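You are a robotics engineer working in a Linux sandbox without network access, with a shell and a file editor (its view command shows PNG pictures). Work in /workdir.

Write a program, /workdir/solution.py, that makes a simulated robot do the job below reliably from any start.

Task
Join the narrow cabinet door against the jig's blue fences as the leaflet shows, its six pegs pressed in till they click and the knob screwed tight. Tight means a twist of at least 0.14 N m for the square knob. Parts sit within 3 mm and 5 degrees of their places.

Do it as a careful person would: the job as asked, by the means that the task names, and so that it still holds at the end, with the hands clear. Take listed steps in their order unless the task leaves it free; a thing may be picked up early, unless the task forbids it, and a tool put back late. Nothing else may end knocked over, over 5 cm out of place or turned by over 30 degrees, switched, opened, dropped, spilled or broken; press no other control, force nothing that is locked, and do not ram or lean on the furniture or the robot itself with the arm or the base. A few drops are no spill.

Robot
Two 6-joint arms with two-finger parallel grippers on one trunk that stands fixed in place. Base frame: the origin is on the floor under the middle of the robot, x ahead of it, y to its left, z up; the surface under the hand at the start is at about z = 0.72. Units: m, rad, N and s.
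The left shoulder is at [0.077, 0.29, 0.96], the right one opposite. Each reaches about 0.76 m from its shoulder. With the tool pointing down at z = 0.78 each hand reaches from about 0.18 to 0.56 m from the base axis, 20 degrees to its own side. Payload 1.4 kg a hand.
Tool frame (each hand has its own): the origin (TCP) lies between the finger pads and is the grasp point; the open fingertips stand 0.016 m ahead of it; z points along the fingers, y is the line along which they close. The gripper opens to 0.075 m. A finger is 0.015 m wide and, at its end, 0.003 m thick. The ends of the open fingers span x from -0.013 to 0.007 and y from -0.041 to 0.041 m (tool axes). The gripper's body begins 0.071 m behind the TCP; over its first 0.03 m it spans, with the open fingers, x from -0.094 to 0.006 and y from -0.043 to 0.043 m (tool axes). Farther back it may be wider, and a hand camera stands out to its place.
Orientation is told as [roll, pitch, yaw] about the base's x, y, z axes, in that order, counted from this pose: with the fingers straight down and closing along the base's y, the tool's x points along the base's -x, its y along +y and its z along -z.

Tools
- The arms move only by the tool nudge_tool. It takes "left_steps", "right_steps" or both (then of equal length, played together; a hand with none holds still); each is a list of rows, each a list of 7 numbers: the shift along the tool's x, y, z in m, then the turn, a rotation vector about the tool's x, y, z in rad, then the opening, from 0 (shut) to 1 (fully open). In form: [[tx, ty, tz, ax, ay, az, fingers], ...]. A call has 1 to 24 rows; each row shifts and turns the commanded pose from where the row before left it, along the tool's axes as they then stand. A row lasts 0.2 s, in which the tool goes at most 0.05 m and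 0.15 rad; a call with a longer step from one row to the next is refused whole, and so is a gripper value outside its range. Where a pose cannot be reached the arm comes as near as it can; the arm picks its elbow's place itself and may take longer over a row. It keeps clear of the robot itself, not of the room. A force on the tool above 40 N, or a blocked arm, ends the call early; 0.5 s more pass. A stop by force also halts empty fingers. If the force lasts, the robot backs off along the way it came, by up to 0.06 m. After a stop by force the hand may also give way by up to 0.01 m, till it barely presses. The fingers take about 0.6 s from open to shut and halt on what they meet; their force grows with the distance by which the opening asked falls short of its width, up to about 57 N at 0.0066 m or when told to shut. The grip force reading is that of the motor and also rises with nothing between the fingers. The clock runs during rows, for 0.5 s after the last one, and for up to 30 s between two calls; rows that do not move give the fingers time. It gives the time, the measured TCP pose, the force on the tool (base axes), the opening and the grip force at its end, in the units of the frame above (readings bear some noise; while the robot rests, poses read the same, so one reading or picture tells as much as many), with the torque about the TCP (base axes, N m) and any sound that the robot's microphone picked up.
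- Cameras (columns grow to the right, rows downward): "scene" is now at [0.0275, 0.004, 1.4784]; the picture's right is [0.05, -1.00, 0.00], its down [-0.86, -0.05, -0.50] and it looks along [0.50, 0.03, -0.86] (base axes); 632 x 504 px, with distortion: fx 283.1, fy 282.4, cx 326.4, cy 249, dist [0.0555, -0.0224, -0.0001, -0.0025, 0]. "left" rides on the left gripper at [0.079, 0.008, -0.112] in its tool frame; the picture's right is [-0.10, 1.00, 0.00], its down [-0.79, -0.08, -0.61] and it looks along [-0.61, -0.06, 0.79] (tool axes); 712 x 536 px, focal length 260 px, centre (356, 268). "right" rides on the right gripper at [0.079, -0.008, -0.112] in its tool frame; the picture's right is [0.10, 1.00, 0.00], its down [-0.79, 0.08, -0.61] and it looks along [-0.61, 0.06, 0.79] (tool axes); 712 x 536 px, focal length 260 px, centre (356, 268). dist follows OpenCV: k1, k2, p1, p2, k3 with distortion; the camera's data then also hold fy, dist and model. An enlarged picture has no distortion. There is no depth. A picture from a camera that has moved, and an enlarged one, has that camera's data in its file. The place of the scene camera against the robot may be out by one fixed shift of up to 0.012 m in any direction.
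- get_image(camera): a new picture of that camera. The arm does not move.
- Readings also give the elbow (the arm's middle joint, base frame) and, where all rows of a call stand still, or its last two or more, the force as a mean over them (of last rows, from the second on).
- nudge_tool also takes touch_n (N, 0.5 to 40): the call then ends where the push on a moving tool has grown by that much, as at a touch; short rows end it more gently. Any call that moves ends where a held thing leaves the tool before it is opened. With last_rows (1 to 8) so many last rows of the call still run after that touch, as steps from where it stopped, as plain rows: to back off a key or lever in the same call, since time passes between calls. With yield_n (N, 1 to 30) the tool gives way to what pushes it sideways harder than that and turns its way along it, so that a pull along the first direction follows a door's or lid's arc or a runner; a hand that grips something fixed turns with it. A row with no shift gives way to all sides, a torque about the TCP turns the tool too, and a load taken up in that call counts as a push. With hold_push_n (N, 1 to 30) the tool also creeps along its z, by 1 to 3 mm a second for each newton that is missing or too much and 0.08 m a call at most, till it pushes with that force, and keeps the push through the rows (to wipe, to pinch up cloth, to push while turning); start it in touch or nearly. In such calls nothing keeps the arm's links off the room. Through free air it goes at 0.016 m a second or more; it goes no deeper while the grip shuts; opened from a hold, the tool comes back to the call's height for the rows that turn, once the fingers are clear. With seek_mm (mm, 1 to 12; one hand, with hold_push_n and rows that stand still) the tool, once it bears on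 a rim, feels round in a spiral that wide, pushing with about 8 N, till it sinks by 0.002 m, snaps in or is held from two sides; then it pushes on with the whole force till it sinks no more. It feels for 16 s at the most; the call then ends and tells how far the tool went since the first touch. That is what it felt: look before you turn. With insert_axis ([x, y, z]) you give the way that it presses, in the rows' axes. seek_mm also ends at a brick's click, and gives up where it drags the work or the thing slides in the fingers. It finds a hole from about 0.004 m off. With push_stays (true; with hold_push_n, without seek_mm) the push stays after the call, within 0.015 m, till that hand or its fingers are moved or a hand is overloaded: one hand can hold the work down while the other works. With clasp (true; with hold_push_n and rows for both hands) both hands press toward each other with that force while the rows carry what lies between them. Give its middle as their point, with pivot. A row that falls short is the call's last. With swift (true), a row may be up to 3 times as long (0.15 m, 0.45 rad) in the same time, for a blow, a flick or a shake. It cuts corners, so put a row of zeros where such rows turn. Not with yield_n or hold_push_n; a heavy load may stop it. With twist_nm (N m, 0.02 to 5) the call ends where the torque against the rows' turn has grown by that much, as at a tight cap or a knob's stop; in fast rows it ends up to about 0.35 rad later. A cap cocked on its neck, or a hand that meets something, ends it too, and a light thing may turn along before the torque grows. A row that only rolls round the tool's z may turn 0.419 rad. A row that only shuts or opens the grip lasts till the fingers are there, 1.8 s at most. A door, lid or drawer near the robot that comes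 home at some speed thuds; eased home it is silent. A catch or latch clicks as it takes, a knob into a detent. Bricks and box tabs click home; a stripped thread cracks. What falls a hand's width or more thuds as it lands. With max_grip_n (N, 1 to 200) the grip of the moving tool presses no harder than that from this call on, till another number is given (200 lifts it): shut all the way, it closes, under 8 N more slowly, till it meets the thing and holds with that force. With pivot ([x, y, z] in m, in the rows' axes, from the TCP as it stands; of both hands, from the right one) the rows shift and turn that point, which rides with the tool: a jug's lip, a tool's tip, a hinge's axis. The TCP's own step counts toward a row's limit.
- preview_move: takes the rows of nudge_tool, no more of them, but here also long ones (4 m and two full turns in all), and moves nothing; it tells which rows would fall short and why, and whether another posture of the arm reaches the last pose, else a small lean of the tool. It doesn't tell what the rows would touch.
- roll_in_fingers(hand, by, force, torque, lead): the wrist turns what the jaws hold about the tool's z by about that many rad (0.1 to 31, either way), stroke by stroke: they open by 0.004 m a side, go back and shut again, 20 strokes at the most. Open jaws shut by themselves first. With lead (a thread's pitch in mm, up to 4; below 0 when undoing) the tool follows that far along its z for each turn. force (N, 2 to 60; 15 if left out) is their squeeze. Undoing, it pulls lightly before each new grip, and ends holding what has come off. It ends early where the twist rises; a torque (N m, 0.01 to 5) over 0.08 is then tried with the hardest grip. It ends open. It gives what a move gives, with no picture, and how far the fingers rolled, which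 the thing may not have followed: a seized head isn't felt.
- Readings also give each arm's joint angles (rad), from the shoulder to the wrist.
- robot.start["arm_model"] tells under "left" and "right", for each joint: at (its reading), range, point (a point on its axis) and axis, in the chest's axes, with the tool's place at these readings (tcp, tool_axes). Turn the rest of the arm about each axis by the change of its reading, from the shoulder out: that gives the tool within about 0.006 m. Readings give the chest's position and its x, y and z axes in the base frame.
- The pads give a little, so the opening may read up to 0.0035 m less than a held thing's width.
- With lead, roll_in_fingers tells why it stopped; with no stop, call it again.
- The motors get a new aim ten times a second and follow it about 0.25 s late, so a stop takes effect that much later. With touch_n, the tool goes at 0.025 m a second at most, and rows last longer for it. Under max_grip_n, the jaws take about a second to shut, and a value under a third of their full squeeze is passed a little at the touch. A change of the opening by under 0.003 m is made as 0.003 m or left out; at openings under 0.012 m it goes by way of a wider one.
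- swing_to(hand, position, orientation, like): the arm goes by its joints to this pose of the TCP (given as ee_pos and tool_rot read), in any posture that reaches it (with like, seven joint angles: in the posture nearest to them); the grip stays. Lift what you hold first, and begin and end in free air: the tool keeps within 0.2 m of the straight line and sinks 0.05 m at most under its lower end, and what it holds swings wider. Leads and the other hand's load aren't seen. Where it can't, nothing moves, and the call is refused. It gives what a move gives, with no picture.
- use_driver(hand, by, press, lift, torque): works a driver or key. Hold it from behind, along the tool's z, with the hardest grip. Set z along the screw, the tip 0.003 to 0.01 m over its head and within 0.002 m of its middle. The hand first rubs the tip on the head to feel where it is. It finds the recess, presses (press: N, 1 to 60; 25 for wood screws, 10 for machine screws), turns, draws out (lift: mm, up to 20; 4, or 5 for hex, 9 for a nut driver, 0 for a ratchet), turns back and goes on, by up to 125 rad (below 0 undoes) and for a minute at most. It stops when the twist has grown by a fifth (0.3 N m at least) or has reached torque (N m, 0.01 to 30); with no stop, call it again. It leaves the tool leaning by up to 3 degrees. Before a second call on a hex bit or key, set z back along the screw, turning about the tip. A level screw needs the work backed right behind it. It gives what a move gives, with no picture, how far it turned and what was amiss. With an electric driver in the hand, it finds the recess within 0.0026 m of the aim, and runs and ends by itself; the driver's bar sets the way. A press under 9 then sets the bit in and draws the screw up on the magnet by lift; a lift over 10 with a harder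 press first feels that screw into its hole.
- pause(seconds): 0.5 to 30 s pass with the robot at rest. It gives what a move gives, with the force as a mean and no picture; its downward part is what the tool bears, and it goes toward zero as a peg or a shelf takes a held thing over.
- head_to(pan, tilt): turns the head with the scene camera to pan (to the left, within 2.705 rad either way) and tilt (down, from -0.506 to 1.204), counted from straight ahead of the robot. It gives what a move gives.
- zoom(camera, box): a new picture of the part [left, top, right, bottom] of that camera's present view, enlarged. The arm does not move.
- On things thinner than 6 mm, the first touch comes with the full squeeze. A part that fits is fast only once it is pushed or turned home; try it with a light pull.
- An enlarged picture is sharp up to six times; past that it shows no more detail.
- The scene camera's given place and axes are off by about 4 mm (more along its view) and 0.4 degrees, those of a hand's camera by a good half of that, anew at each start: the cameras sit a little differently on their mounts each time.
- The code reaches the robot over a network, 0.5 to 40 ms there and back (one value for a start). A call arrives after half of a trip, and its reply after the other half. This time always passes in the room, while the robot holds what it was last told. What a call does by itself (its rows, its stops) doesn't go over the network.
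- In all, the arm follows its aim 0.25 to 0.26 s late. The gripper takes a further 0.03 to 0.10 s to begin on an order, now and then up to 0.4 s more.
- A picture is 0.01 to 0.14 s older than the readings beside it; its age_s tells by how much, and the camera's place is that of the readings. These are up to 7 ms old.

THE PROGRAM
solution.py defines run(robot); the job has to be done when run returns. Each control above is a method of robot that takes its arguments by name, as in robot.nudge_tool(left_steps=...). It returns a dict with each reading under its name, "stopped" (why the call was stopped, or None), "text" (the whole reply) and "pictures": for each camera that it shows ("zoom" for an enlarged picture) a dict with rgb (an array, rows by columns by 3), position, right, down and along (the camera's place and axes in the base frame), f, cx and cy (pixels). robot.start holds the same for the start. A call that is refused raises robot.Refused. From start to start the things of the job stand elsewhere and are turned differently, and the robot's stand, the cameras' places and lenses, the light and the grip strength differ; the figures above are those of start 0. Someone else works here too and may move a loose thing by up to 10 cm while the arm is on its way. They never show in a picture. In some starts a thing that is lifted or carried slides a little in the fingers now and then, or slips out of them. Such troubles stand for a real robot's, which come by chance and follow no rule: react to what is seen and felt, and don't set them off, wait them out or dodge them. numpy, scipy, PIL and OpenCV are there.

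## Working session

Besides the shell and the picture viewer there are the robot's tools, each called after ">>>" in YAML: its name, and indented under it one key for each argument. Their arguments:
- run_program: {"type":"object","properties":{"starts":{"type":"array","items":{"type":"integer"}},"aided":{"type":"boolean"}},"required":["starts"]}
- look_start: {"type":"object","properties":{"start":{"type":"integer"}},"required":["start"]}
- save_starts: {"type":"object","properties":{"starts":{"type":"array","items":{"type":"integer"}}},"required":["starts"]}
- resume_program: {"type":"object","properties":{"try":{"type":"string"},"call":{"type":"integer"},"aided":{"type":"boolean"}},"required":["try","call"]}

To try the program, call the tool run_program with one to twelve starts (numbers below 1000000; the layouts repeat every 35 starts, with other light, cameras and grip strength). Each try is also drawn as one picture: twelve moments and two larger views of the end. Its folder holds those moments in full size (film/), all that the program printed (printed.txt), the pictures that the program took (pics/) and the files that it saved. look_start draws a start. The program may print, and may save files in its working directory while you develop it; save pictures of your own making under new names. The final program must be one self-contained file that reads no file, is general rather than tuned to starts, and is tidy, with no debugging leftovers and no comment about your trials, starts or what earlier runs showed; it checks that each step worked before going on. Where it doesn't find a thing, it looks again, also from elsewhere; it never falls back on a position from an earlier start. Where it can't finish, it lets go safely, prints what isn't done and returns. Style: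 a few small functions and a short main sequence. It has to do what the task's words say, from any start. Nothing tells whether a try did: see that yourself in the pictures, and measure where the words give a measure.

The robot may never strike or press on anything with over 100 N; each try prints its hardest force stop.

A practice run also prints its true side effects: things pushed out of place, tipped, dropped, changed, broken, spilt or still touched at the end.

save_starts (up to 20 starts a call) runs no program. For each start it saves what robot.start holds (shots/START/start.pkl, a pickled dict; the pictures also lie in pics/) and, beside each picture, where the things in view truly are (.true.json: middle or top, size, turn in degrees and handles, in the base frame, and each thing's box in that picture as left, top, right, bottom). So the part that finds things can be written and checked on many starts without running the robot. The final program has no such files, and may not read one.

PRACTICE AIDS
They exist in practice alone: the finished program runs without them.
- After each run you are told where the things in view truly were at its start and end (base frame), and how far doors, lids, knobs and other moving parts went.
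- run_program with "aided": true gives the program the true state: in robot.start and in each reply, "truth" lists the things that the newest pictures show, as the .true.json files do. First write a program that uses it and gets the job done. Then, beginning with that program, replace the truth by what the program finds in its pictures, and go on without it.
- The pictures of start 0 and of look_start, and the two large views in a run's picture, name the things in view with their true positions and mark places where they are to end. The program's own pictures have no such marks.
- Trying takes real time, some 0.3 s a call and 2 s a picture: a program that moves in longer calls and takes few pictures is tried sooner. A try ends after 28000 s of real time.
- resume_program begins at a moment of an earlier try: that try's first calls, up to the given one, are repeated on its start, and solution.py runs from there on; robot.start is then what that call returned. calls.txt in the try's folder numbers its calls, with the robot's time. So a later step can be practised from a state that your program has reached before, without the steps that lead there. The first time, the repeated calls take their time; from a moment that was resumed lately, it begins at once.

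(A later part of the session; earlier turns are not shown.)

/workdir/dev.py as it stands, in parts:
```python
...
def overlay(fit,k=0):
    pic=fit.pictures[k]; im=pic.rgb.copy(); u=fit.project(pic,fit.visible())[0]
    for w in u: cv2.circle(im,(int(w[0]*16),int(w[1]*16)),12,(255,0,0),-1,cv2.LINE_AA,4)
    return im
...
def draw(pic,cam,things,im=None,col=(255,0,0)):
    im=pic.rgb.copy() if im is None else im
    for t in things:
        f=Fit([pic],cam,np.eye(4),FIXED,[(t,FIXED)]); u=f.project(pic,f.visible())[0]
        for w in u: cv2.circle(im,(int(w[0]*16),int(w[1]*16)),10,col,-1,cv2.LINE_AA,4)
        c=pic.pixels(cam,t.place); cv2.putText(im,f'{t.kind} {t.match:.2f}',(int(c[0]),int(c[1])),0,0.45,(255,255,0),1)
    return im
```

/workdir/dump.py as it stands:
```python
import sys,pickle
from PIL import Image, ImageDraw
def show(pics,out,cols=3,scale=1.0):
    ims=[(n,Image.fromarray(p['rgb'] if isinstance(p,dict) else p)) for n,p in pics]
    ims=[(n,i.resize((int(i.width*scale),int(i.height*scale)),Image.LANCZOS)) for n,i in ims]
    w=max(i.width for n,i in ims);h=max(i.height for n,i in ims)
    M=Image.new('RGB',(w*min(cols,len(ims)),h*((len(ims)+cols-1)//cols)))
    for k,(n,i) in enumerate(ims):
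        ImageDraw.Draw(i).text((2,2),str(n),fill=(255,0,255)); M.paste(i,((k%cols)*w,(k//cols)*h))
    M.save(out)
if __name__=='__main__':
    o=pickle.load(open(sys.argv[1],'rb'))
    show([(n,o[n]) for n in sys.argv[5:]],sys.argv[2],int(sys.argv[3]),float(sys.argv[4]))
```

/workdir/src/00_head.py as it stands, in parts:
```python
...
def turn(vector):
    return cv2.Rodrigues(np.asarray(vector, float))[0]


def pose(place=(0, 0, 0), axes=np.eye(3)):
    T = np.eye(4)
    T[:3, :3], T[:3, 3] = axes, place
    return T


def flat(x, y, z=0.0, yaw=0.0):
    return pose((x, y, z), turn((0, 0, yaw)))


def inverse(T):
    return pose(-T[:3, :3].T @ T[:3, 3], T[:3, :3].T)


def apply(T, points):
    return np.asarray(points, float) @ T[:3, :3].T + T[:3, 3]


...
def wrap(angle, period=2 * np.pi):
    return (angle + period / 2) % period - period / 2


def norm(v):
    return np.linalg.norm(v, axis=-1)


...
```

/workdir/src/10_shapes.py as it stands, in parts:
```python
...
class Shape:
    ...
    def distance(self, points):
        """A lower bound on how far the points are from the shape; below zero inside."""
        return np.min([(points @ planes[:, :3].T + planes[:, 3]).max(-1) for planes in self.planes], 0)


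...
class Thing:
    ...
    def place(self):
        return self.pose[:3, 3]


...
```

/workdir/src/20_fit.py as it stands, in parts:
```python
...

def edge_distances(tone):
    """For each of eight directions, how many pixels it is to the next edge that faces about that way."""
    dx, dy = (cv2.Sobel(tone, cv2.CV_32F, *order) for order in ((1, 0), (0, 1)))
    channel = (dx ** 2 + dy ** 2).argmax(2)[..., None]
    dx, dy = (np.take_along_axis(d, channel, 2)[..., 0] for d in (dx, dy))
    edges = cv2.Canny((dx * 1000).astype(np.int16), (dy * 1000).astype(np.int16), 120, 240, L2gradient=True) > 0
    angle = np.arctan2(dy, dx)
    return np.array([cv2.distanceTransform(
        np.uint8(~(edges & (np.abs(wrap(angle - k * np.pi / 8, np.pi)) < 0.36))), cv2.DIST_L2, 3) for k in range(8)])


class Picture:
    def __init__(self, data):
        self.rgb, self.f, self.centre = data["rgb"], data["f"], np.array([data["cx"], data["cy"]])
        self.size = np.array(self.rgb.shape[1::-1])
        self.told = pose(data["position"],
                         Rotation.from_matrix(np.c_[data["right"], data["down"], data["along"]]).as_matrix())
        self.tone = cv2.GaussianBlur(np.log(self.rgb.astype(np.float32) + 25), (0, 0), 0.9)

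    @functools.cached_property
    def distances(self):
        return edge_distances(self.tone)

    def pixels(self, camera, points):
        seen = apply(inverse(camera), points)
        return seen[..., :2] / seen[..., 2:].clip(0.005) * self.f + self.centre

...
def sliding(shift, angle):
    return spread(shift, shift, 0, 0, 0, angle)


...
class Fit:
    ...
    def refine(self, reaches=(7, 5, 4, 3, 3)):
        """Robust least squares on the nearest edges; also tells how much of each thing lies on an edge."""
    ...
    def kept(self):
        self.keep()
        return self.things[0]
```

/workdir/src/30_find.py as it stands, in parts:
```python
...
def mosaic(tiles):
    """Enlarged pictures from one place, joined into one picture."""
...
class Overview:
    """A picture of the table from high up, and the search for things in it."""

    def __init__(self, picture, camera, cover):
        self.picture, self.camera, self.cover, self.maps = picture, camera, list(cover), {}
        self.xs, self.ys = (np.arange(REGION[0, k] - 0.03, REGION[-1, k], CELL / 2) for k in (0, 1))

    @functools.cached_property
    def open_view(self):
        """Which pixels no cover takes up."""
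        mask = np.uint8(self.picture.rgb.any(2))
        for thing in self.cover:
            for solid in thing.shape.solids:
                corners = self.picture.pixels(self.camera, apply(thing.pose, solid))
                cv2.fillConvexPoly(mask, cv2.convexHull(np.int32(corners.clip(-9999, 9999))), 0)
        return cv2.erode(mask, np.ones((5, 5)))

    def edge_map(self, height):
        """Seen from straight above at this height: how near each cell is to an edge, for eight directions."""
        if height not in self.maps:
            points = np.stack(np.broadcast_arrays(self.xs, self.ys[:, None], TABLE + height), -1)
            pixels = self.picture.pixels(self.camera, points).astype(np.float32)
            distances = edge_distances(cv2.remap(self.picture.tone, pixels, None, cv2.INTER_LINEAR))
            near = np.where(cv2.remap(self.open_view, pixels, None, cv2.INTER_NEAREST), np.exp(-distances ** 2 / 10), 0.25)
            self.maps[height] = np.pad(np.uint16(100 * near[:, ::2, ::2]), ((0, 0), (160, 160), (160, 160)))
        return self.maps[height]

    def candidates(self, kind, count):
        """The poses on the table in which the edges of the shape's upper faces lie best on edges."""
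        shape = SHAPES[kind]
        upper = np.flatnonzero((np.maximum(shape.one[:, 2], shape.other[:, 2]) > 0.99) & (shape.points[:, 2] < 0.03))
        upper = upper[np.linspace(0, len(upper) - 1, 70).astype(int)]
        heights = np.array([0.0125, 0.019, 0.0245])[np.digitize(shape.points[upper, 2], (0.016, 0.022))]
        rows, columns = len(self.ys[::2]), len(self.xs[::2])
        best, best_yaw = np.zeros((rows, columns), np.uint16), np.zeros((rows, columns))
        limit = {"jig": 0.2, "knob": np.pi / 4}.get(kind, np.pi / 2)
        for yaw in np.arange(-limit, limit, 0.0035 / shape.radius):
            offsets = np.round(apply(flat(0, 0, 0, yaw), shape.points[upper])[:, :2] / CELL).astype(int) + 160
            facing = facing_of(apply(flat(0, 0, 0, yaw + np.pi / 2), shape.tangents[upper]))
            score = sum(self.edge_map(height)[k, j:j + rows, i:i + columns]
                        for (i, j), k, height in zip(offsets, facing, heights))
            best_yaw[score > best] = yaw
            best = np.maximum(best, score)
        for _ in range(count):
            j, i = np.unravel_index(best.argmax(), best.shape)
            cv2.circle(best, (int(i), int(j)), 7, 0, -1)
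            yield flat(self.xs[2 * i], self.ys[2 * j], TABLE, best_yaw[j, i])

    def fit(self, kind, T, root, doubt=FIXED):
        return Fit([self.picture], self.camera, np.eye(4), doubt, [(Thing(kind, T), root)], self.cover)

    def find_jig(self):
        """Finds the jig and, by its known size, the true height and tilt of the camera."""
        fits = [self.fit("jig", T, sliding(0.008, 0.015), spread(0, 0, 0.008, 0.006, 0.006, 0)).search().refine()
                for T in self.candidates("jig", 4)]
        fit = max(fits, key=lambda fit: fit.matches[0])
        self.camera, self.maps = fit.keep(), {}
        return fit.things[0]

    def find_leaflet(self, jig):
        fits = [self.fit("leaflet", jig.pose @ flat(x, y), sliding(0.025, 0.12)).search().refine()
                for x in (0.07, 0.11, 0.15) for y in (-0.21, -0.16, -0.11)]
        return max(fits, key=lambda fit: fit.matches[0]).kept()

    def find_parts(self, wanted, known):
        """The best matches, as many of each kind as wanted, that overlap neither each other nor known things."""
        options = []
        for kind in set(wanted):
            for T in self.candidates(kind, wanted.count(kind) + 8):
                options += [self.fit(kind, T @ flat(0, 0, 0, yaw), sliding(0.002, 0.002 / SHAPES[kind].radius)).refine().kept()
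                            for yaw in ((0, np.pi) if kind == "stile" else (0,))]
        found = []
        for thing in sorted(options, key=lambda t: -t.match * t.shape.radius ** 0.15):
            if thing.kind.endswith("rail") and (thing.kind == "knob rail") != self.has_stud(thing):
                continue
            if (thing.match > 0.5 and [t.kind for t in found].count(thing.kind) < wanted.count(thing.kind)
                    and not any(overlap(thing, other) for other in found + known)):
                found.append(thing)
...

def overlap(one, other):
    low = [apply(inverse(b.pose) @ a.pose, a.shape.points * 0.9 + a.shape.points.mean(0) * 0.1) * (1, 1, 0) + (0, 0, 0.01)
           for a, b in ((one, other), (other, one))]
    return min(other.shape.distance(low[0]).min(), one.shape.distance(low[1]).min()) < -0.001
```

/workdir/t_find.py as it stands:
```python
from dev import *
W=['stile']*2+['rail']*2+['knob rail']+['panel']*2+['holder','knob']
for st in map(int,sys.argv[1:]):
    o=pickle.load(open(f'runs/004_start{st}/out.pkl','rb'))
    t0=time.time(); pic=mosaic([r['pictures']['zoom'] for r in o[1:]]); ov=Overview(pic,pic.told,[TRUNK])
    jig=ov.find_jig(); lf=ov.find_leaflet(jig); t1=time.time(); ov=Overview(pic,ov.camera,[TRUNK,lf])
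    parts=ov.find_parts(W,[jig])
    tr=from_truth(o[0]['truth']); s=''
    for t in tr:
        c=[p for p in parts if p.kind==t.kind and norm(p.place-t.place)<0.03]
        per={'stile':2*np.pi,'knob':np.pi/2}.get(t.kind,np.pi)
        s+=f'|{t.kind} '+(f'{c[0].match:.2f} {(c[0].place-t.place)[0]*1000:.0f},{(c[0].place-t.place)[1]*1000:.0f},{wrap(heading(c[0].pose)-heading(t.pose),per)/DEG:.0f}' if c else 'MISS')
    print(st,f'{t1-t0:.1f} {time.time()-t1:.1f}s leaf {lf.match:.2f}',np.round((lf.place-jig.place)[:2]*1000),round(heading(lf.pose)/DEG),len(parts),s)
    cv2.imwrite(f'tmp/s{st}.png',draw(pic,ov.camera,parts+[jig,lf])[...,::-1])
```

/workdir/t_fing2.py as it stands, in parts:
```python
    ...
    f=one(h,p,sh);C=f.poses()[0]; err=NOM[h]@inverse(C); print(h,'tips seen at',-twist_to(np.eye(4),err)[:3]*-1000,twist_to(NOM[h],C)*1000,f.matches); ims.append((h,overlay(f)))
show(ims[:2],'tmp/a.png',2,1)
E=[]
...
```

```bash
cd /workdir; cat > t2.py <<'EOF'
from dev import *
ims=[]
for st in map(int,sys.argv[1:]):
    o=pickle.load(open(f'runs/004_start{st}/out.pkl','rb'))
    pic=mosaic([r['pictures']['zoom'] for r in o[1:]]); ov=Overview(pic,pic.told,[TRUNK])
    jig=ov.find_jig(); lf=ov.find_leaflet(jig); ov=Overview(pic,ov.camera,[TRUNK,lf])
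    im=pic.rgb.copy()
    for k,c in (('rail',(255,0,0)),('panel',(0,255,0)),('knob',(0,0,255))):
        draw(pic,ov.camera,[ov.fit(k,T,sliding(.002,.04)).refine().kept() for T in ov.candidates(k,6)],im,c)
    ims.append((st,im))
    m=ov.edge_map(0.019)[:,160:-160,160:-160].mean(0).T[::-1,::-1]
    ims.append(('m',cv2.resize(np.uint8(np.dstack([m]*3)*2.5),None,fx=3,fy=3)))
show(ims,'tmp/a.png',1,0.8)
EOF
python t2.py 6
```

```text
(no output)
```

View /workdir/tmp/a.png

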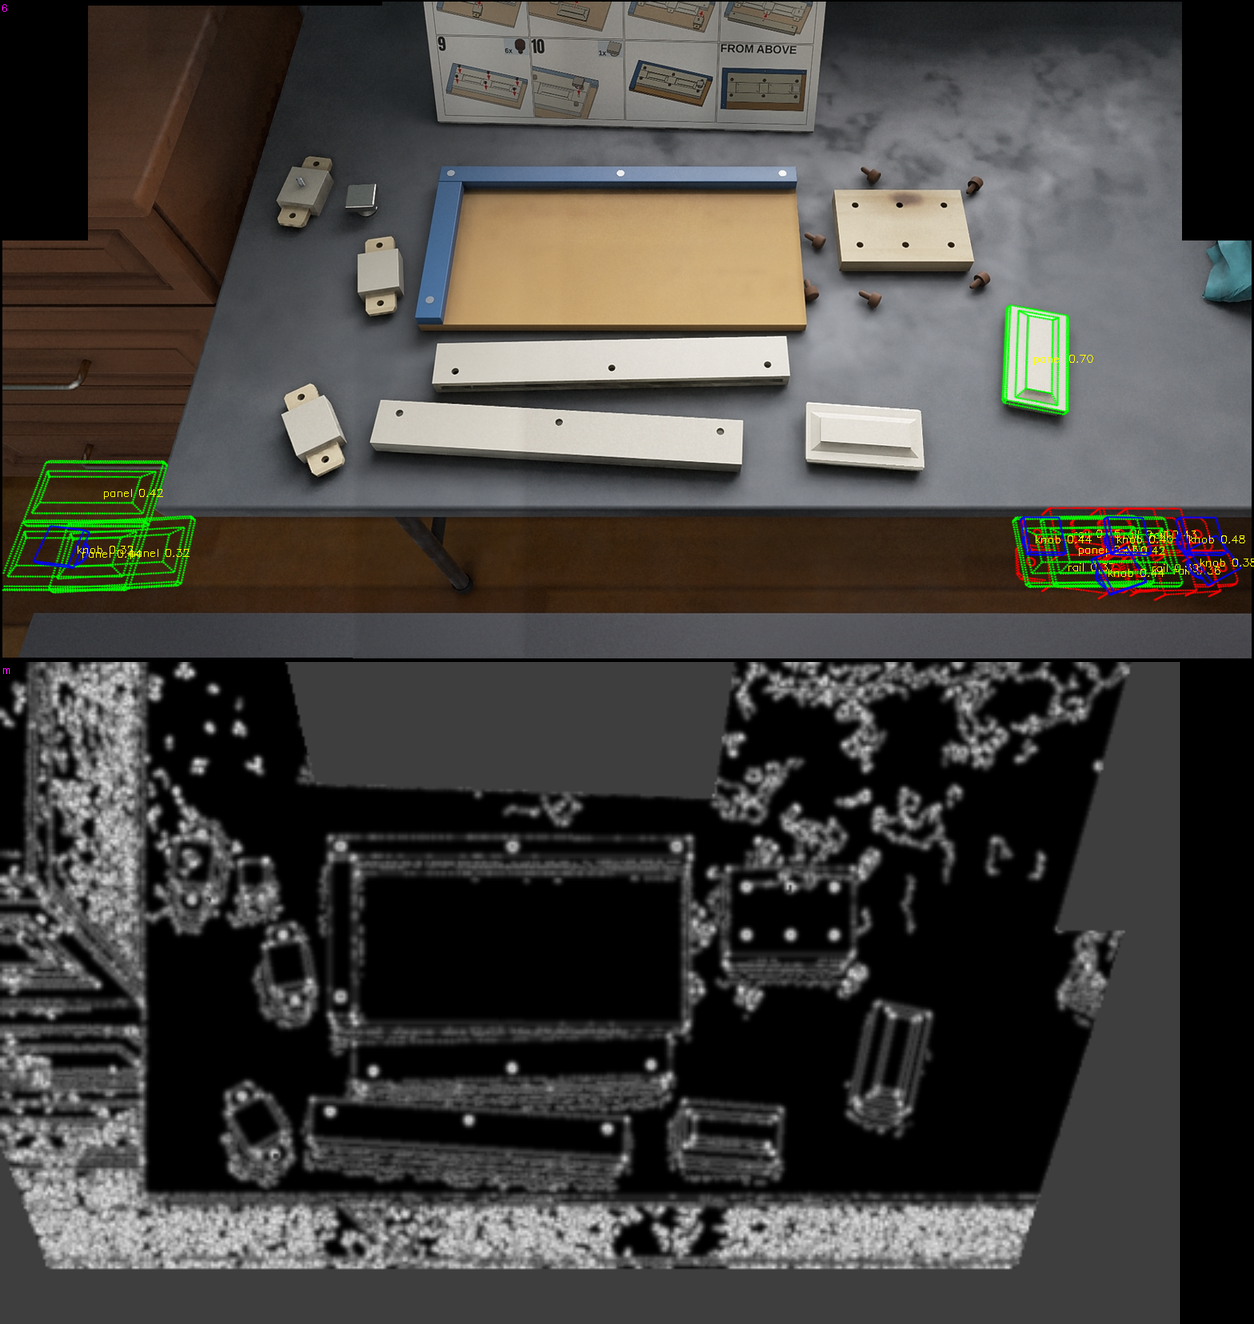

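```bash
cd /workdir; python - <<'EOF'
s=open('/workdir/src/20_fit.py').read()
a=s.index('def edge_distances'); b=s.index('class Picture')
s=s[:a]+'''def gradients(tone):
    """The slope of the colour that changes most, and for eight directions whether it faces about that way."""
    dx, dy = (cv2.Sobel(tone, cv2.CV_32F, *order) / 8 for order in ((1, 0), (0, 1)))
    channel = (dx ** 2 + dy ** 2).argmax(2)[..., None]
    dx, dy = (np.take_along_axis(d, channel, 2)[..., 0] for d in (dx, dy))
    angle = np.arctan2(dy, dx)
    return dx, dy, [np.abs(wrap(angle - k * np.pi / 8, np.pi)) < 0.36 for k in range(8)]


'''+s[b:]
s=s.replace('''        return edge_distances(self.tone)
''','''        """For each of eight directions, how many pixels it is to the next edge that faces about that way."""
        dx, dy, facing = gradients(self.tone)
        edges = cv2.Canny(np.int16(dx * 8000), np.int16(dy * 8000), 120, 240, L2gradient=True) > 0
        return np.array([cv2.distanceTransform(np.uint8(~(edges & way)), cv2.DIST_L2, 3) for way in facing])
''')
s=s.replace("astype(np.float32) + 25)","astype(np.float32) + 40)")
open('/workdir/src/20_fit.py','w').write(s)
s=open('/workdir/src/30_find.py').read()
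a=s.index('            distances = edge_distances'); b=s.index('        return self.maps[height]')
s=s[:a]+'''            dx, dy, facing = gradients(cv2.remap(self.picture.tone, pixels, None, cv2.INTER_LINEAR))
            strength = ((np.hypot(dx, dy) - 0.012) / 0.06).clip(0, 1)
            near = np.array([cv2.blur(cv2.dilate(strength * way, np.ones((3, 3))), (3, 3)) for way in facing])
            near = np.where(cv2.remap(self.open_view, pixels, None, cv2.INTER_NEAREST), near, 0.2)
            self.maps[height] = np.pad(np.uint16(100 * near[:, ::2, ::2]), ((0, 0), (160, 160), (160, 160)))
'''+s[b:]
open('/workdir/src/30_find.py','w').write(s)
EOF
python t_find.py 0 1 2 3 4 5 6 7 8 9 10 11 | cut -c1-260
```

```text
0 1.8 1.4s leaf 0.72 [  55. -191.] -4 9 |stile 0.99 3,-3,-0|stile 0.99 4,-2,-0|rail 0.97 5,-3,-0|rail 0.96 4,-3,-0|knob rail 0.89 4,-4,-0|panel 0.53 1,-2,-1|panel 0.58 2,-2,-0|knob 0.69 3,-5,1
1 1.8 1.5s leaf 0.71 [  75. -107.] -8 9 |stile 0.95 1,1,0|stile 1.00 1,1,0|rail 0.91 -0,0,0|rail 0.88 0,0,0|knob rail 0.92 -1,0,0|panel 0.68 1,4,-0|panel 0.81 2,1,1|knob 0.69 -2,0,0
2 1.7 1.4s leaf 0.78 [ 119. -190.] 0 9 |stile 0.99 -7,5,-0|stile 1.00 -7,5,-0|rail 0.93 -7,5,0|rail 0.95 -6,5,-0|knob rail 0.80 -7,5,0|panel 0.77 -8,6,-0|panel 0.65 -7,6,0|knob 0.78 -9,4,1
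3 1.8 1.5s leaf 0.67 [ 78. -51.] 1 9 |stile 0.89 -2,3,0|stile 1.00 -2,2,1|rail 0.97 -3,2,-0|rail 0.92 -3,2,0|knob rail 0.86 -4,3,-0|panel 0.75 -1,4,-0|panel 0.78 -2,3,1|knob 0.63 -5,2,1
4 1.8 1.4s leaf 0.69 [  58. -227.] -4 9 |stile 1.00 -6,-1,-0|stile 1.00 -6,0,-1|rail 0.94 -5,-1,-0|rail 0.91 -6,-1,-0|knob rail 0.89 -6,-2,-0|panel 0.64 -7,-0,0|panel 0.62 -8,-1,0|knob 0.69 -7,-3,-2
5 1.8 1.4s leaf 0.68 [  95. -143.] 3 9 |stile 0.74 -5,-6,0|stile 0.99 -5,-5,-0|rail 0.79 -6,-6,-0|rail 0.84 -5,-6,-0|knob rail 0.84 -7,-8,-0|panel 0.70 -6,-5,-0|panel 0.61 -7,-6,-0|knob 0.73 -7,-8,0
6 1.8 1.4s leaf 0.74 [  94. -165.] -3 9 |stile 1.00 -5,4,0|stile 1.00 -4,4,0|rail 0.84 -5,3,-0|rail 0.87 -5,4,0|knob rail 0.84 -5,3,-1|panel 0.79 -5,4,-0|panel 0.70 -6,4,-0|knob 0.84 -5,3,1
7 1.8 1.4s leaf 0.71 [  95. -110.] -13 9 |stile 0.99 -12,1,-0|stile 0.99 -12,1,-0|rail 0.98 -14,-0,-1|rail 0.93 -12,0,0|knob rail 0.87 -13,0,-0|panel 0.71 -12,-0,-0|panel 0.76 -13,1,0|knob 0.73 -13,1,-0
8 1.7 1.5s leaf 0.71 [  79. -155.] 4 9 |stile 0.97 1,-4,-0|stile 1.00 0,-5,0|rail 0.86 1,-5,0|rail 0.92 0,-6,0|knob rail 0.81 1,-6,-0|panel 0.81 0,-4,-0|panel 0.69 -0,-4,-0|knob 0.82 -1,-7,-2
9 1.8 1.4s leaf 0.76 [ 117. -177.] -7 9 |stile 0.99 -3,0,-0|stile 1.00 -3,-0,0|rail 0.96 -3,-1,-0|rail 0.92 -4,-1,-0|knob rail 0.92 -6,-1,0|panel 0.65 -2,-0,0|panel 0.59 -3,-1,1|knob 0.70 -5,-1,-1
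10 1.8 1.4s leaf 0.68 [  48. -177.] -3 9 |stile 0.91 -7,4,-0|stile 1.00 -7,4,-1|rail 0.97 -6,3,-0|rail 0.98 -6,3,-0|knob rail 0.78 -6,3,-0|panel 0.79 -8,4,-0|panel 0.72 -8,4,-0|knob 0.82 -7,2,2
11 1.8 1.5s leaf 0.62 [  78. -144.] -13 8 |stile 0.89 1,2,-1|stile MISS|rail 0.96 5,2,-1|rail 0.89 4,2,-0|knob rail 0.85 4,-0,-1|panel 0.75 -5,3,-0|panel 0.88 -6,2,-1|knob 0.74 3,-2,1
```

```bash
cd /workdir; cat > t2.py <<'EOF'
from dev import *
ims=[]
for st in map(int,sys.argv[1:]):
    o=pickle.load(open(f'runs/004_start{st}/out.pkl','rb'))
    pic=mosaic([r['pictures']['zoom'] for r in o[1:]]); ov=Overview(pic,pic.told,[TRUNK])
    P=np.array([t['centre'] for t in o[0]['truth'] if t['name']=='walnut peg']); u=pic.pixels(pic.told,P)
    L=np.log(cv2.GaussianBlur(pic.rgb.astype(np.float32),(0,0),0.8)+8)
    c=np.dstack([L[...,0]-L[...,1],L[...,1]-L[...,2]])
    S=[t['centre'] for t in o[0]['truth'] if t['name']=='door stile'][0]; us=pic.pixels(pic.told,np.array(S)+[0,-0.3,0]).astype(int)
    tab=np.median(c[200:600,400:1400][np.hypot(*c[200:600,400:1400].transpose(2,0,1))<0.25],0)
    c=c-tab; print(st,'table',tab,end=' ')
    row=[];row2=[]
    for x,y in u.astype(int):
        row.append(cv2.resize(pic.rgb[y-30:y+30,x-30:x+30],None,fx=2.2,fy=2.2)); k=c[y-30:y+30,x-30:x+30]
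        v=k[...,0]-0.6*np.abs(k[...,1]-0.5*k[...,0]).clip(0); print(f'{np.percentile(v,95):.2f}',end=' ')
        row2.append(cv2.resize(np.uint8(np.dstack([(v/0.4).clip(0,1)*255]*3)),None,fx=2.2,fy=2.2))
    print()
    ims.append((st,np.hstack(row+row2)))
show(ims,'tmp/a.png',1,1)
EOF
python t2.py 0 1 2 4 5 6 7 8 9 11
```

```text
0 table [-0.02 -0.01] 0.21 0.16 0.19 0.22 0.18 0.14 
1 table [-0.06 -0.04] 0.21 0.21 0.20 0.21 0.19 0.15 
2 table [-0.04 -0.  ] 0.20 0.20 0.18 0.20 0.18 0.18 
4 table [-0.04  0.01] 0.20 0.18 0.18 0.19 0.17 
5 table [-0.11 -0.09] 0.19 0.18 0.22 0.20 0.20 0.21 
6 table [-0.01 -0.03] 0.21 0.21 0.21 0.21 0.18 
7 table [-0.06 -0.1 ] 0.23 0.22 0.21 0.19 0.20 0.19 
8 table [ 0.   -0.01] 0.18 0.17 0.20 0.18 0.18 0.18 
9 table [-0.09 -0.07] 0.22 0.21 0.21 0.22 0.18 
11 table [-0.08 -0.04] 0.21 0.21 0.22 0.21 0.20 0.19 
```

View /workdir/tmp/a.png

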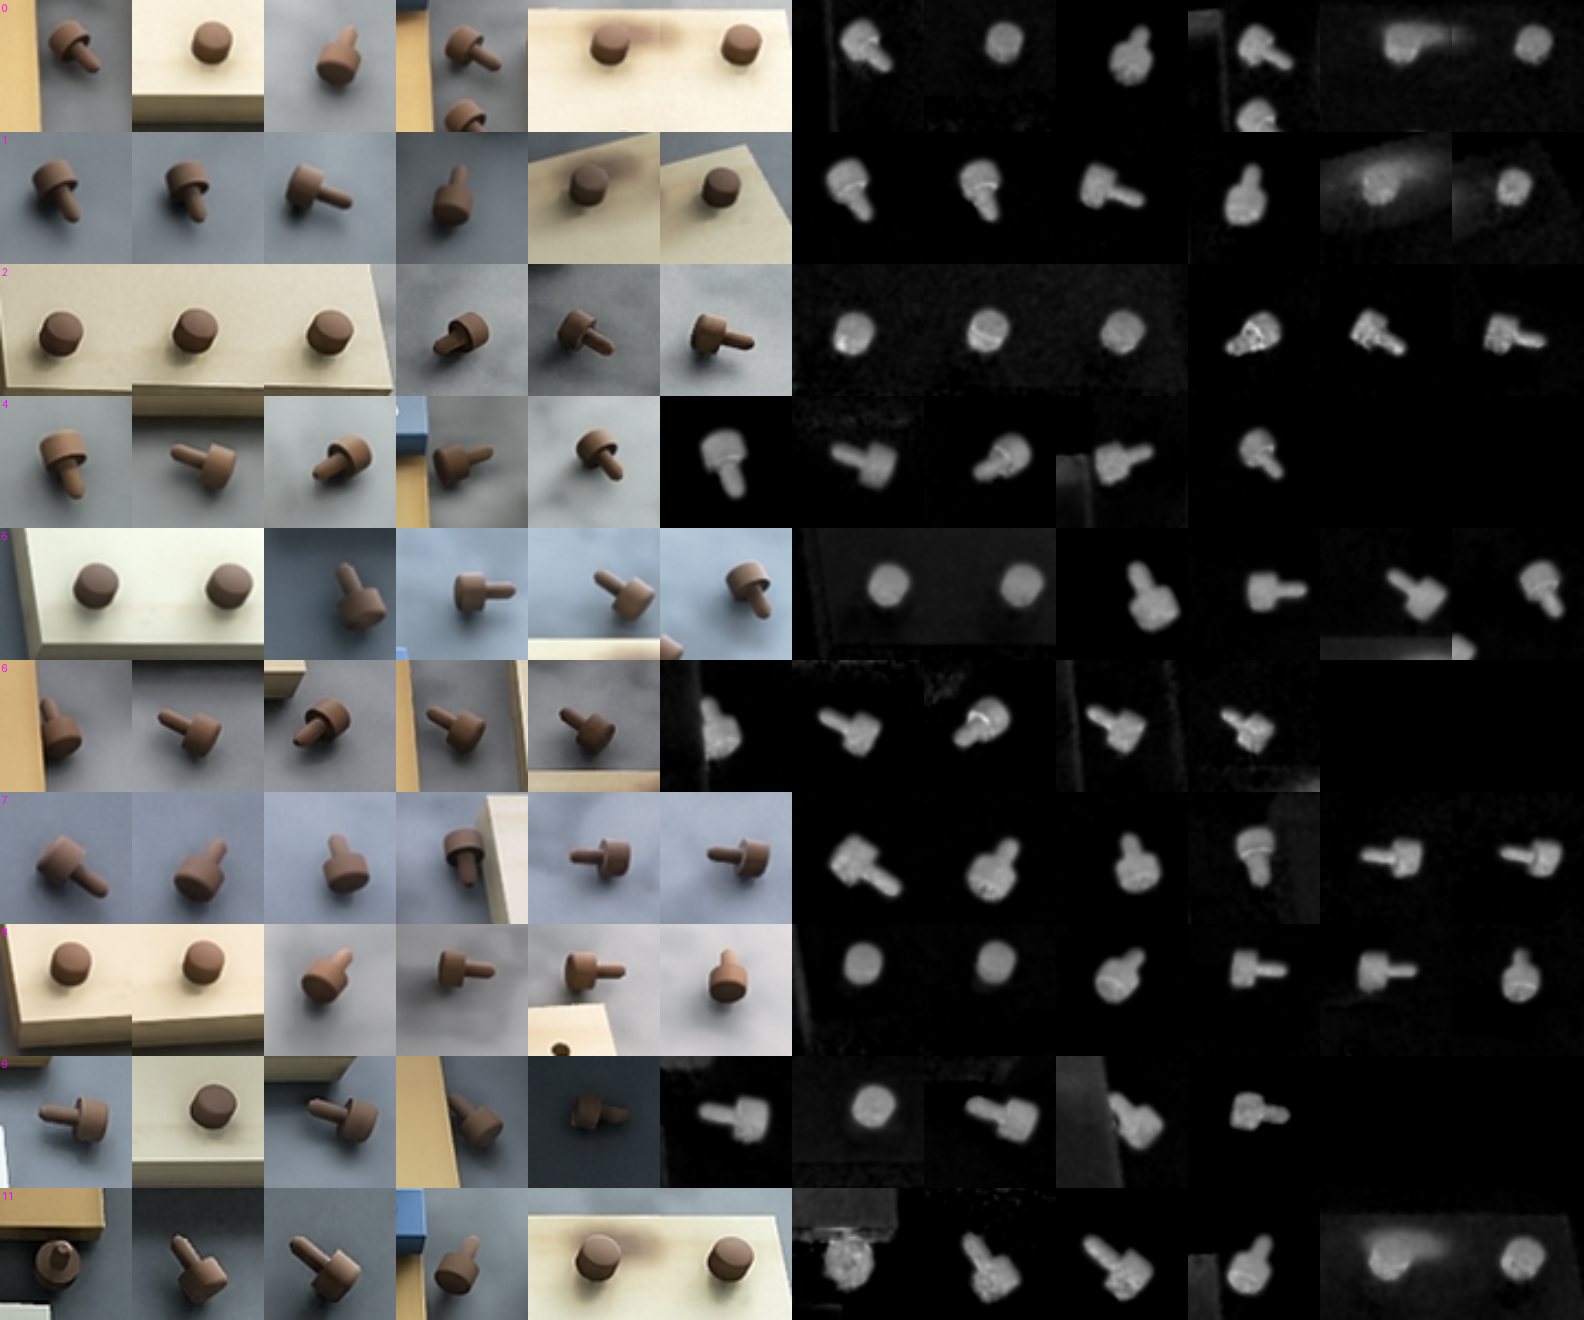

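```bash
cd /workdir; python - <<'EOF'
s=open('/workdir/src/30_find.py').read()
s=s.replace('''

def overlap(one, other):''','''
    @functools.cached_property
    def walnut(self):
        """How much each pixel has the pegs' colour, judged against the grey table."""
        tone = np.log(cv2.GaussianBlur(self.picture.rgb.astype(np.float32), (0, 0), 0.8) + 8)
        hue = tone[..., :2] - tone[..., 1:]
        hue -= np.median(hue[(norm(hue) < 0.25) & (self.open_view > 0)], 0)
        return ((hue[..., 0] - 0.7 * np.abs(hue[..., 1] - 0.5 * hue[..., 0]) - 0.04) / 0.13).clip(0, 1) * self.open_view

    def find_pegs(self, count, known):
        eye, found = self.camera[:3, 3], []
        size = 0.007 * self.picture.f / (eye[2] - TABLE)
        blobs = cv2.GaussianBlur(self.walnut, (0, 0), 0.5 * size) - cv2.GaussianBlur(self.walnut, (0, 0), 1.6 * size)
        for _ in range(count + 20):
            row, column = np.unravel_index(blobs.argmax(), blobs.shape)
            if blobs[row, column] < 0.2:
                break
            cv2.circle(blobs, (int(column), int(row)), int(1.8 * size), 0, -1)
            ray = self.camera[:3, :3] @ np.r_[((column, row) - self.picture.centre) / self.picture.f, 1]
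            likeness, T = max(map(self.walnut_likeness, peg_poses(eye, ray, known)), key=lambda pair: pair[0])
            peg = self.fit("peg", T, sliding(0.001, 0.1), more_cover=known).refine((3, 2, 2)).kept()
            if likeness > 0.7 and peg.match > 0.35 and all(norm(peg.place - p.place) > 0.011 for p in found + known):
                peg.match = (peg.match + likeness) / 2
                found.append(peg)
        return sorted(found, key=lambda peg: -peg.match)[:count]

    def walnut_likeness(self, T):
        """How well the outline of a peg near this pose covers the colour, and the pose shifted to fit best."""
        solids = SHAPES["peg"].solids[:1 if T[2, 2] > 0.9 else 2]
        middle = self.picture.pixels(self.camera, T[:3, 3])
        scale = norm(T[:3, 3] - self.camera[:3, 3]) / self.picture.f / 0.0004
        outline = np.zeros((100, 100), np.float32)
        for solid in solids:
            corners = (self.picture.pixels(self.camera, apply(T, solid)) - middle) * scale + 49.5
            cv2.fillConvexPoly(outline, cv2.convexHull(np.int32(corners.round())), 1)
        patch = cv2.warpAffine(self.walnut, np.c_[scale * np.eye(2), 59.5 - scale * middle], (120, 120))
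        _, likeness, _, corner = cv2.minMaxLoc(cv2.matchTemplate(patch, outline, cv2.TM_CCOEFF_NORMED))
        ray = self.camera[:3, :3] @ np.r_[(middle + (np.array(corner) - 10) / scale - self.picture.centre) / self.picture.f, 1]
        return likeness, pose(ray_at(self.camera[:3, 3], ray, T[2, 3]), T[:3, :3])


def ray_at(eye, ray, height):
    return eye + ray * (height - eye[2]) / ray[2]


def ground_under(place, things):
    """The height of the highest surface at this place."""
    line = np.c_[np.tile(place[:2], (40, 1)), TABLE + 0.001 * np.arange(40) + 0.0005]
    inside = np.any([thing.shape.distance(apply(inverse(thing.pose), line)) < 0 for thing in things], 0)
    return line[inside, 2].max(initial=TABLE - 0.0005) + 0.0005


def peg_poses(eye, ray, known):
    """How a peg that is seen along this ray may rest: lying, on its head, or in a hole of the holder."""
    ground = ground_under(ray_at(eye, ray, TABLE + 0.007), known)
    ground = ground_under(ray_at(eye, ray, ground + 0.007), known)
    for yaw in np.arange(24) * 15 * DEG:
        yield flat(*ray_at(eye, ray, ground + 0.007), yaw) @ pose(axes=turn((0, -np.pi / 2, 0)))
    yield pose(ray_at(eye, ray, ground + 0.005), FINGERS_DOWN)
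    yield pose(ray_at(eye, ray, ground + 0.005))


def overlap(one, other):''')
s=s.replace('''    def fit(self, kind, T, root, doubt=FIXED):
        return Fit([self.picture], self.camera, np.eye(4), doubt, [(Thing(kind, T), root)], self.cover)''','''    def fit(self, kind, T, root, doubt=FIXED, more_cover=()):
        return Fit([self.picture], self.camera, np.eye(4), doubt, [(Thing(kind, T), root)], [*self.cover, *more_cover])''')
open('/workdir/src/30_find.py','w').write(s)
EOF
cat > t_peg.py <<'EOF'
from dev import *
W=['stile']*2+['rail']*2+['knob rail']+['panel']*2+['holder','knob']
for st in map(int,sys.argv[1:]):
    o=pickle.load(open(f'runs/004_start{st}/out.pkl','rb'))
    pic=mosaic([r['pictures']['zoom'] for r in o[1:]]); ov=Overview(pic,pic.told,[TRUNK])
    jig=ov.find_jig(); lf=ov.find_leaflet(jig); ov=Overview(pic,ov.camera,[TRUNK,lf])
    parts=ov.find_parts(W,[jig]); t1=time.time(); pegs=ov.find_pegs(9,parts+[jig])
    tr=[t for t in o[0]['truth'] if t['name']=='walnut peg']; s=''
    for p in pegs:
        c=p.pose@[0,0,-0.006,1]; t=min(tr,key=lambda t:norm(c[:3]-t['centre'])); d=(c[:3]-t['centre'])*1000
        s+=f'|{p.match:.2f} {d[0]:.0f},{d[1]:.0f},{d[2]:.0f} t{np.arccos(p.pose[2,2])/DEG:.0f}/{t["tilt"]} y{wrap(np.arctan2(p.pose[1,2],p.pose[0,2])-t["yaw"]*DEG)/DEG if t["tilt"]==90 else 0:.0f}'
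    print(st,f'{time.time()-t1:.1f}s',len(pegs),len(tr),s)
    cv2.imwrite(f'tmp/s{st}.png',draw(pic,ov.camera,pegs)[...,::-1])
EOF
python t_peg.py 0 1 2 3 4 5 6 7 8 9 10 11 | cut -c1-260
```

```text
0 1.1s 6 6 |0.85 1,-2,0 t90/90 y89|0.85 2,-3,-0 t0/0 y0|0.84 1,-3,0 t0/0 y0|0.82 2,-3,0 t90/90 y-86|0.79 1,-3,-0 t90/90 y-174|0.72 1,-7,8 t90/0 y0
1 1.0s 6 6 |0.89 2,3,0 t90/90 y179|0.84 1,3,-0 t0/0 y0|0.81 3,3,0 t90/90 y178|0.77 1,2,0 t90/90 y93|0.76 1,2,0 t90/90 y-94|0.64 2,-0,8 t90/0 y0
2 1.1s 7 6 |0.91 -9,6,-0 t90/90 y-90|0.89 -8,7,-0 t0/0 y0|0.88 -8,6,-0 t0/0 y0|0.87 -8,6,-0 t0/0 y0|0.83 -8,6,0 t90/90 y-93|0.76 -8,6,0 t90/90 y180|0.64 43,-2,8 t90/0 y0
3 1.1s 6 6 |0.90 -3,4,0 t90/90 y-178|0.89 -3,4,0 t90/90 y179|0.89 -2,4,0 t90/90 y-89|0.87 -2,4,-0 t0/0 y0|0.87 -2,4,0 t90/90 y92|0.80 -3,4,0 t90/90 y-180
4 1.1s 6 5 |0.91 -6,-1,0 t90/90 y93|0.88 -62,50,-0 t90/90 y-66|0.86 -7,-0,0 t90/90 y-91|0.84 -8,-0,0 t90/90 y179|0.80 -8,-1,0 t90/90 y-177|0.75 -8,-1,0 t90/90 y173
5 1.1s 6 6 |0.89 -6,-5,0 t90/90 y89|0.87 -6,-6,0 t0/0 y0|0.86 -6,-6,-0 t0/0 y0|0.79 -7,-5,0 t90/90 y179|0.78 -6,-6,0 t90/90 y-178|0.77 -6,-6,0 t90/90 y-92
6 1.1s 7 5 |0.92 -24,-103,0 t90/90 y-87|0.89 -5,5,0 t90/90 y-178|0.84 -5,4,0 t90/90 y91|0.81 -5,4,0 t90/90 y89|0.80 -6,5,0 t90/90 y179|0.79 -5,4,-0 t90/90 y-176|0.59 -55,-25,18 t90/90 y41
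7 1.1s 6 6 |0.94 -13,1,-0 t90/90 y179|0.92 -13,0,0 t90/90 y-88|0.90 -13,1,0 t90/90 y180|0.81 -14,1,-0 t90/90 y178|0.81 -12,0,0 t90/90 y-91|0.81 -13,1,0 t90/90 y-179
8 1.1s 7 6 |0.89 -1,-4,0 t90/90 y179|0.88 -1,-4,0 t90/90 y160|0.86 -1,-4,-0 t0/0 y0|0.86 -1,-4,-0 t0/0 y0|0.79 -1,-4,0 t90/90 y-110|0.75 -1,-4,0 t90/90 y179|0.67 53,-6,8 t90/0 y0
9 1.1s 6 5 |0.91 -2,1,0 t90/90 y179|0.90 -3,0,0 t90/90 y89|0.89 -2,-0,0 t90/90 y88|0.88 -2,0,0 t0/0 y0|0.81 -3,0,0 t90/90 y-91|0.56 49,-1,8 t90/0 y0
10 1.1s 6 6 |0.88 -9,4,0 t90/90 y-88|0.87 -8,4,0 t0/0 y0|0.79 -12,5,0 t90/90 y-175|0.78 -8,5,0 t90/90 y-92|0.77 -13,6,4 t180/90 y19|0.77 -12,4,-8 t0/90 y3
11 1.0s 6 6 |0.92 -3,2,0 t90/90 y179|0.89 -5,0,-0 t0/0 y0|0.89 -3,-0,0 t90/90 y180|0.87 -3,1,0 t90/90 y113|0.84 -0,2,-12 t0/180 y0|0.69 -4,-4,8 t90/0 y0
```

```bash
cd /workdir; python -c "
from dev import *
a=cv2.imread('tmp/s9.png')[...,::-1];b=cv2.imread('tmp/s10.png')[...,::-1]
show([(9,np.ascontiguousarray(a[:550,850:1500])),(10,np.ascontiguousarray(b[:550,850:1500]))],'tmp/a.png',2,1.4)
import json
print([(t['centre'],t['tilt']) for t in json.load(open('shots/9/pics/000_right.true.json'))['things']+json.load(open('shots/9/pics/000_scene.true.json'))['things'] if 'walnut' in t['name']])
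"
```

```text
[([0.388, -0.229, 0.727], 90), ([0.5, -0.33, 0.737], 0), ([0.462, -0.39, 0.727], 90), ([0.523, -0.234, 0.727], 90), ([0.732, -0.325, 0.727], 90), ([0.388, -0.229, 0.727], 90), ([0.5, -0.33, 0.737], 0), ([0.462, -0.39, 0.727], 90), ([0.523, -0.234, 0.727], 90), ([0.732, -0.325, 0.727], 90)]
```

View /workdir/tmp/a.png

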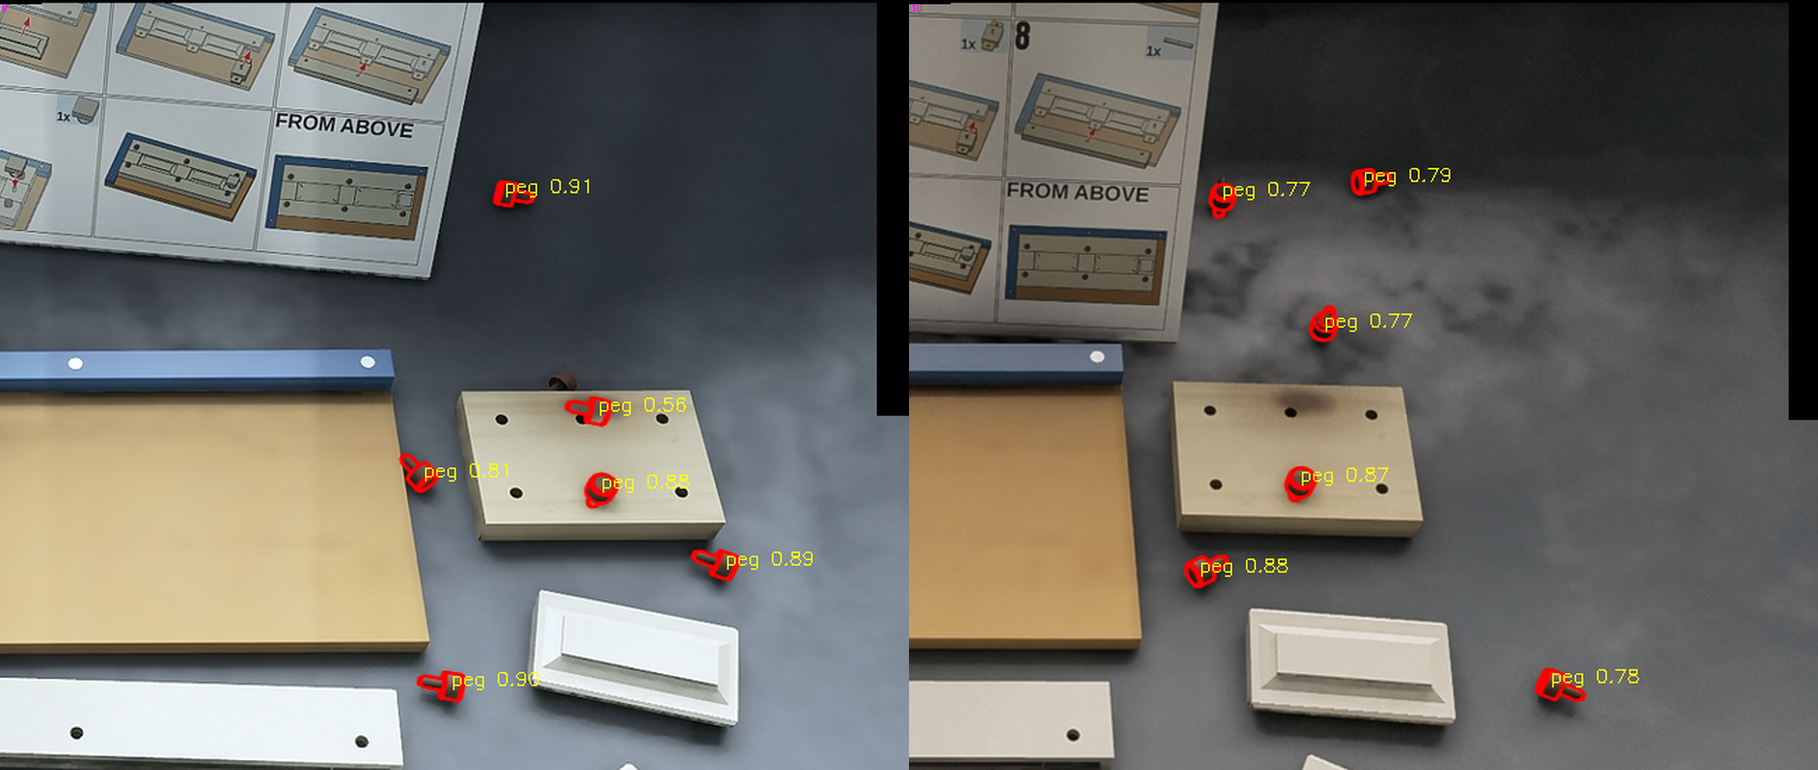

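```bash
cd /workdir; python - <<'EOF'
import json,numpy as np
far={}
for s in range(35):
    T={}
    for c in ('scene','left','right'):
        for t in json.load(open(f'shots/{s}/pics/000_{c}.true.json'))['things']: T[(t['name'],tuple(t['centre']))]=t
    out=[]
    for (n,c),t in T.items():
        d=min(np.hypot(c[0]-.06,c[1]-y) for y in(.3,-.3)); far.setdefault(n,[]).append(round(d,2))
        if d>0.6 and n!='peg holder':
            az=np.degrees(np.arctan2(c[1]-np.sign(c[1])*.3,c[0]-.06))
            out.append(f"{n.split()[-1] if n!='knob rail' else 'KR'} {d:.2f}/{(t['yaw']-az+90)%180-90:.0f}")
    st=max((t for t in T.values() if t['name']=='door stile'),key=lambda t:t['centre'][0])['centre']
    print(s,f'jig {st[0]+.214:.2f},{st[1]+.165:.2f}',sum(n=='walnut peg' for n,c in T),out)
for n in far: print(n,np.percentile(far[n],[0,50,90,100]))
EOF
```

```text
0 jig 0.62,0.28 6 ['knob 0.61/13']
1 jig 0.58,0.25 6 []
2 jig 0.58,0.14 6 []
3 jig 0.53,0.22 6 []
4 jig 0.59,0.26 5 ['peg 0.62/23']
5 jig 0.53,0.17 6 []
6 jig 0.63,0.23 5 []Traceback (most recent call last):
  File "<stdin>", line 12, in <module>
KeyError: 'yaw'
```

```bash
cd /workdir; python - <<'EOF'
import json,numpy as np
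far={}
for s in range(35):
    T={}
    for c in ('scene','left','right'):
        for t in json.load(open(f'shots/{s}/pics/000_{c}.true.json'))['things']: T[(t['name'],tuple(t['centre']))]=t
    out=[]
    for (n,c),t in T.items():
        d=min(np.hypot(c[0]-.06,c[1]-y) for y in(.3,-.3)); far.setdefault(n,[]).append(round(d,2))
        if d>0.6 and n!='peg holder':
            az=np.degrees(np.arctan2(c[1]-np.sign(c[1])*.3,c[0]-.06))
            out.append(f"{n.split()[-1] if n!='knob rail' else 'KR'} {d:.2f}/{(t.get('yaw',0)-az+90)%180-90:.0f}")
    st=max((t for t in T.values() if t['name']=='door stile'),key=lambda t:t['centre'][0])['centre']
    if s>6: print(s,f'jig {st[0]+.214:.2f},{st[1]+.165:.2f}',sum(n=='walnut peg' for n,c in T),*out)
for n in far: print(n,np.percentile(far[n],[0,50,90,100]))
EOF
```

```text
7 jig 0.58,0.13 5 peg 0.60/89 drawer 0.69/-35
8 jig 0.58,0.25 6 peg 0.63/1 leaflet 0.71/-72
9 jig 0.58,0.13 5 KR 0.61/25 peg 0.67/79
10 jig 0.57,0.23 6 peg 0.68/-11 peg 0.68/-82 leaflet 0.71/-72
11 jig 0.47,0.23 6 leaflet 0.63/-80
12 jig 0.52,0.23 6
13 jig 0.62,0.15 6 peg 0.60/69 peg 0.64/62 peg 0.62/66 peg 0.60/80
14 jig 0.52,0.33 6 leaflet 0.71/-63
15 jig 0.63,0.36 5
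16 jig 0.57,0.23 6
17 jig 0.47,0.23 6 leaflet 0.65/70
18 jig 0.63,0.31 6 peg 0.71/57 peg 0.66/6
19 jig 0.58,0.19 6 peg 0.62/67
20 jig 0.63,0.28 6 rail 0.60/-43 peg 0.62/9 peg 0.64/-90 knob 0.61/-25
21 jig 0.58,0.32 6 leaflet 0.71/-66
22 jig 0.63,0.14 6 peg 0.67/65
23 jig 0.58,0.22 6 peg 0.64/-30 peg 0.64/19
24 jig 0.62,0.28 5 knob 0.69/-49
25 jig 0.63,0.30 6 peg 0.65/80 peg 0.67/44 knob 0.66/-75
26 jig 0.62,0.16 6 peg 0.60/70
27 jig 0.53,0.12 6
28 jig 0.64,0.35 6
29 jig 0.52,0.20 6 peg 0.65/-38 leaflet 0.64/-75
30 jig 0.57,0.23 6 peg 0.63/32
31 jig 0.53,0.30 6
32 jig 0.53,0.18 6 leaflet 0.74/-63
33 jig 0.63,0.19 3 peg 0.68/-9 knob 0.65/-46
34 jig 0.62,0.23 6 peg 0.70/-20 peg 0.60/41
door stile [0.24  0.36  0.411 0.45 ]
door rail [0.15  0.31  0.463 0.6  ]
knob rail [0.29  0.46  0.567 0.61 ]
raised panel [0.19  0.315 0.42  0.59 ]
walnut peg [0.23 0.48 0.62 0.71]
square knob [0.38 0.52 0.61 0.69]
peg holder [0.37 0.47 0.53 0.6 ]
small teal t-shirt [0.53  0.56  0.582 0.6  ]
right hall chest top drawer [0.69 0.69 0.69 0.69]
leaflet [0.63  0.71  0.719 0.74 ]
```

```bash
cd /workdir; python -c "
from dev import *
o=pickle.load(open('runs/007_start0/out.pkl','rb')); print(list(o))
o=pickle.load(open('runs/008_start0/out.pkl','rb')); print(list(o))
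show([(k,o[k]) for k in ('fing_left','fing_right','side','side2') if k in o],'tmp/a.png',2,1)
"
```

```text
['s_jl', 's_jm', 's_jr', 's_rail', 's_krail', 's_pan', 's_hold', 's_sl', 's_sr', 'rail_top_full', 'rail_top', 'rail_side_full', 'rail_side', 'rail_end_full', 'rail_end', 'knob_full', 'knob', 'krail_full', 'krail', 'stile_full', 'stile', 'pan_top_full', 'pan_top', 'pan_end_full', 'pan_end', 'pan_side_full', 'pan_side', 'peg_full', 'peg', 'peg2_full', 'peg2', 'hold_full', 'hold', 'fing_full', 'fing']
['views', 'start', 'truth', 'scene', 'zooms', 'fing_left', 'fing_right']
```

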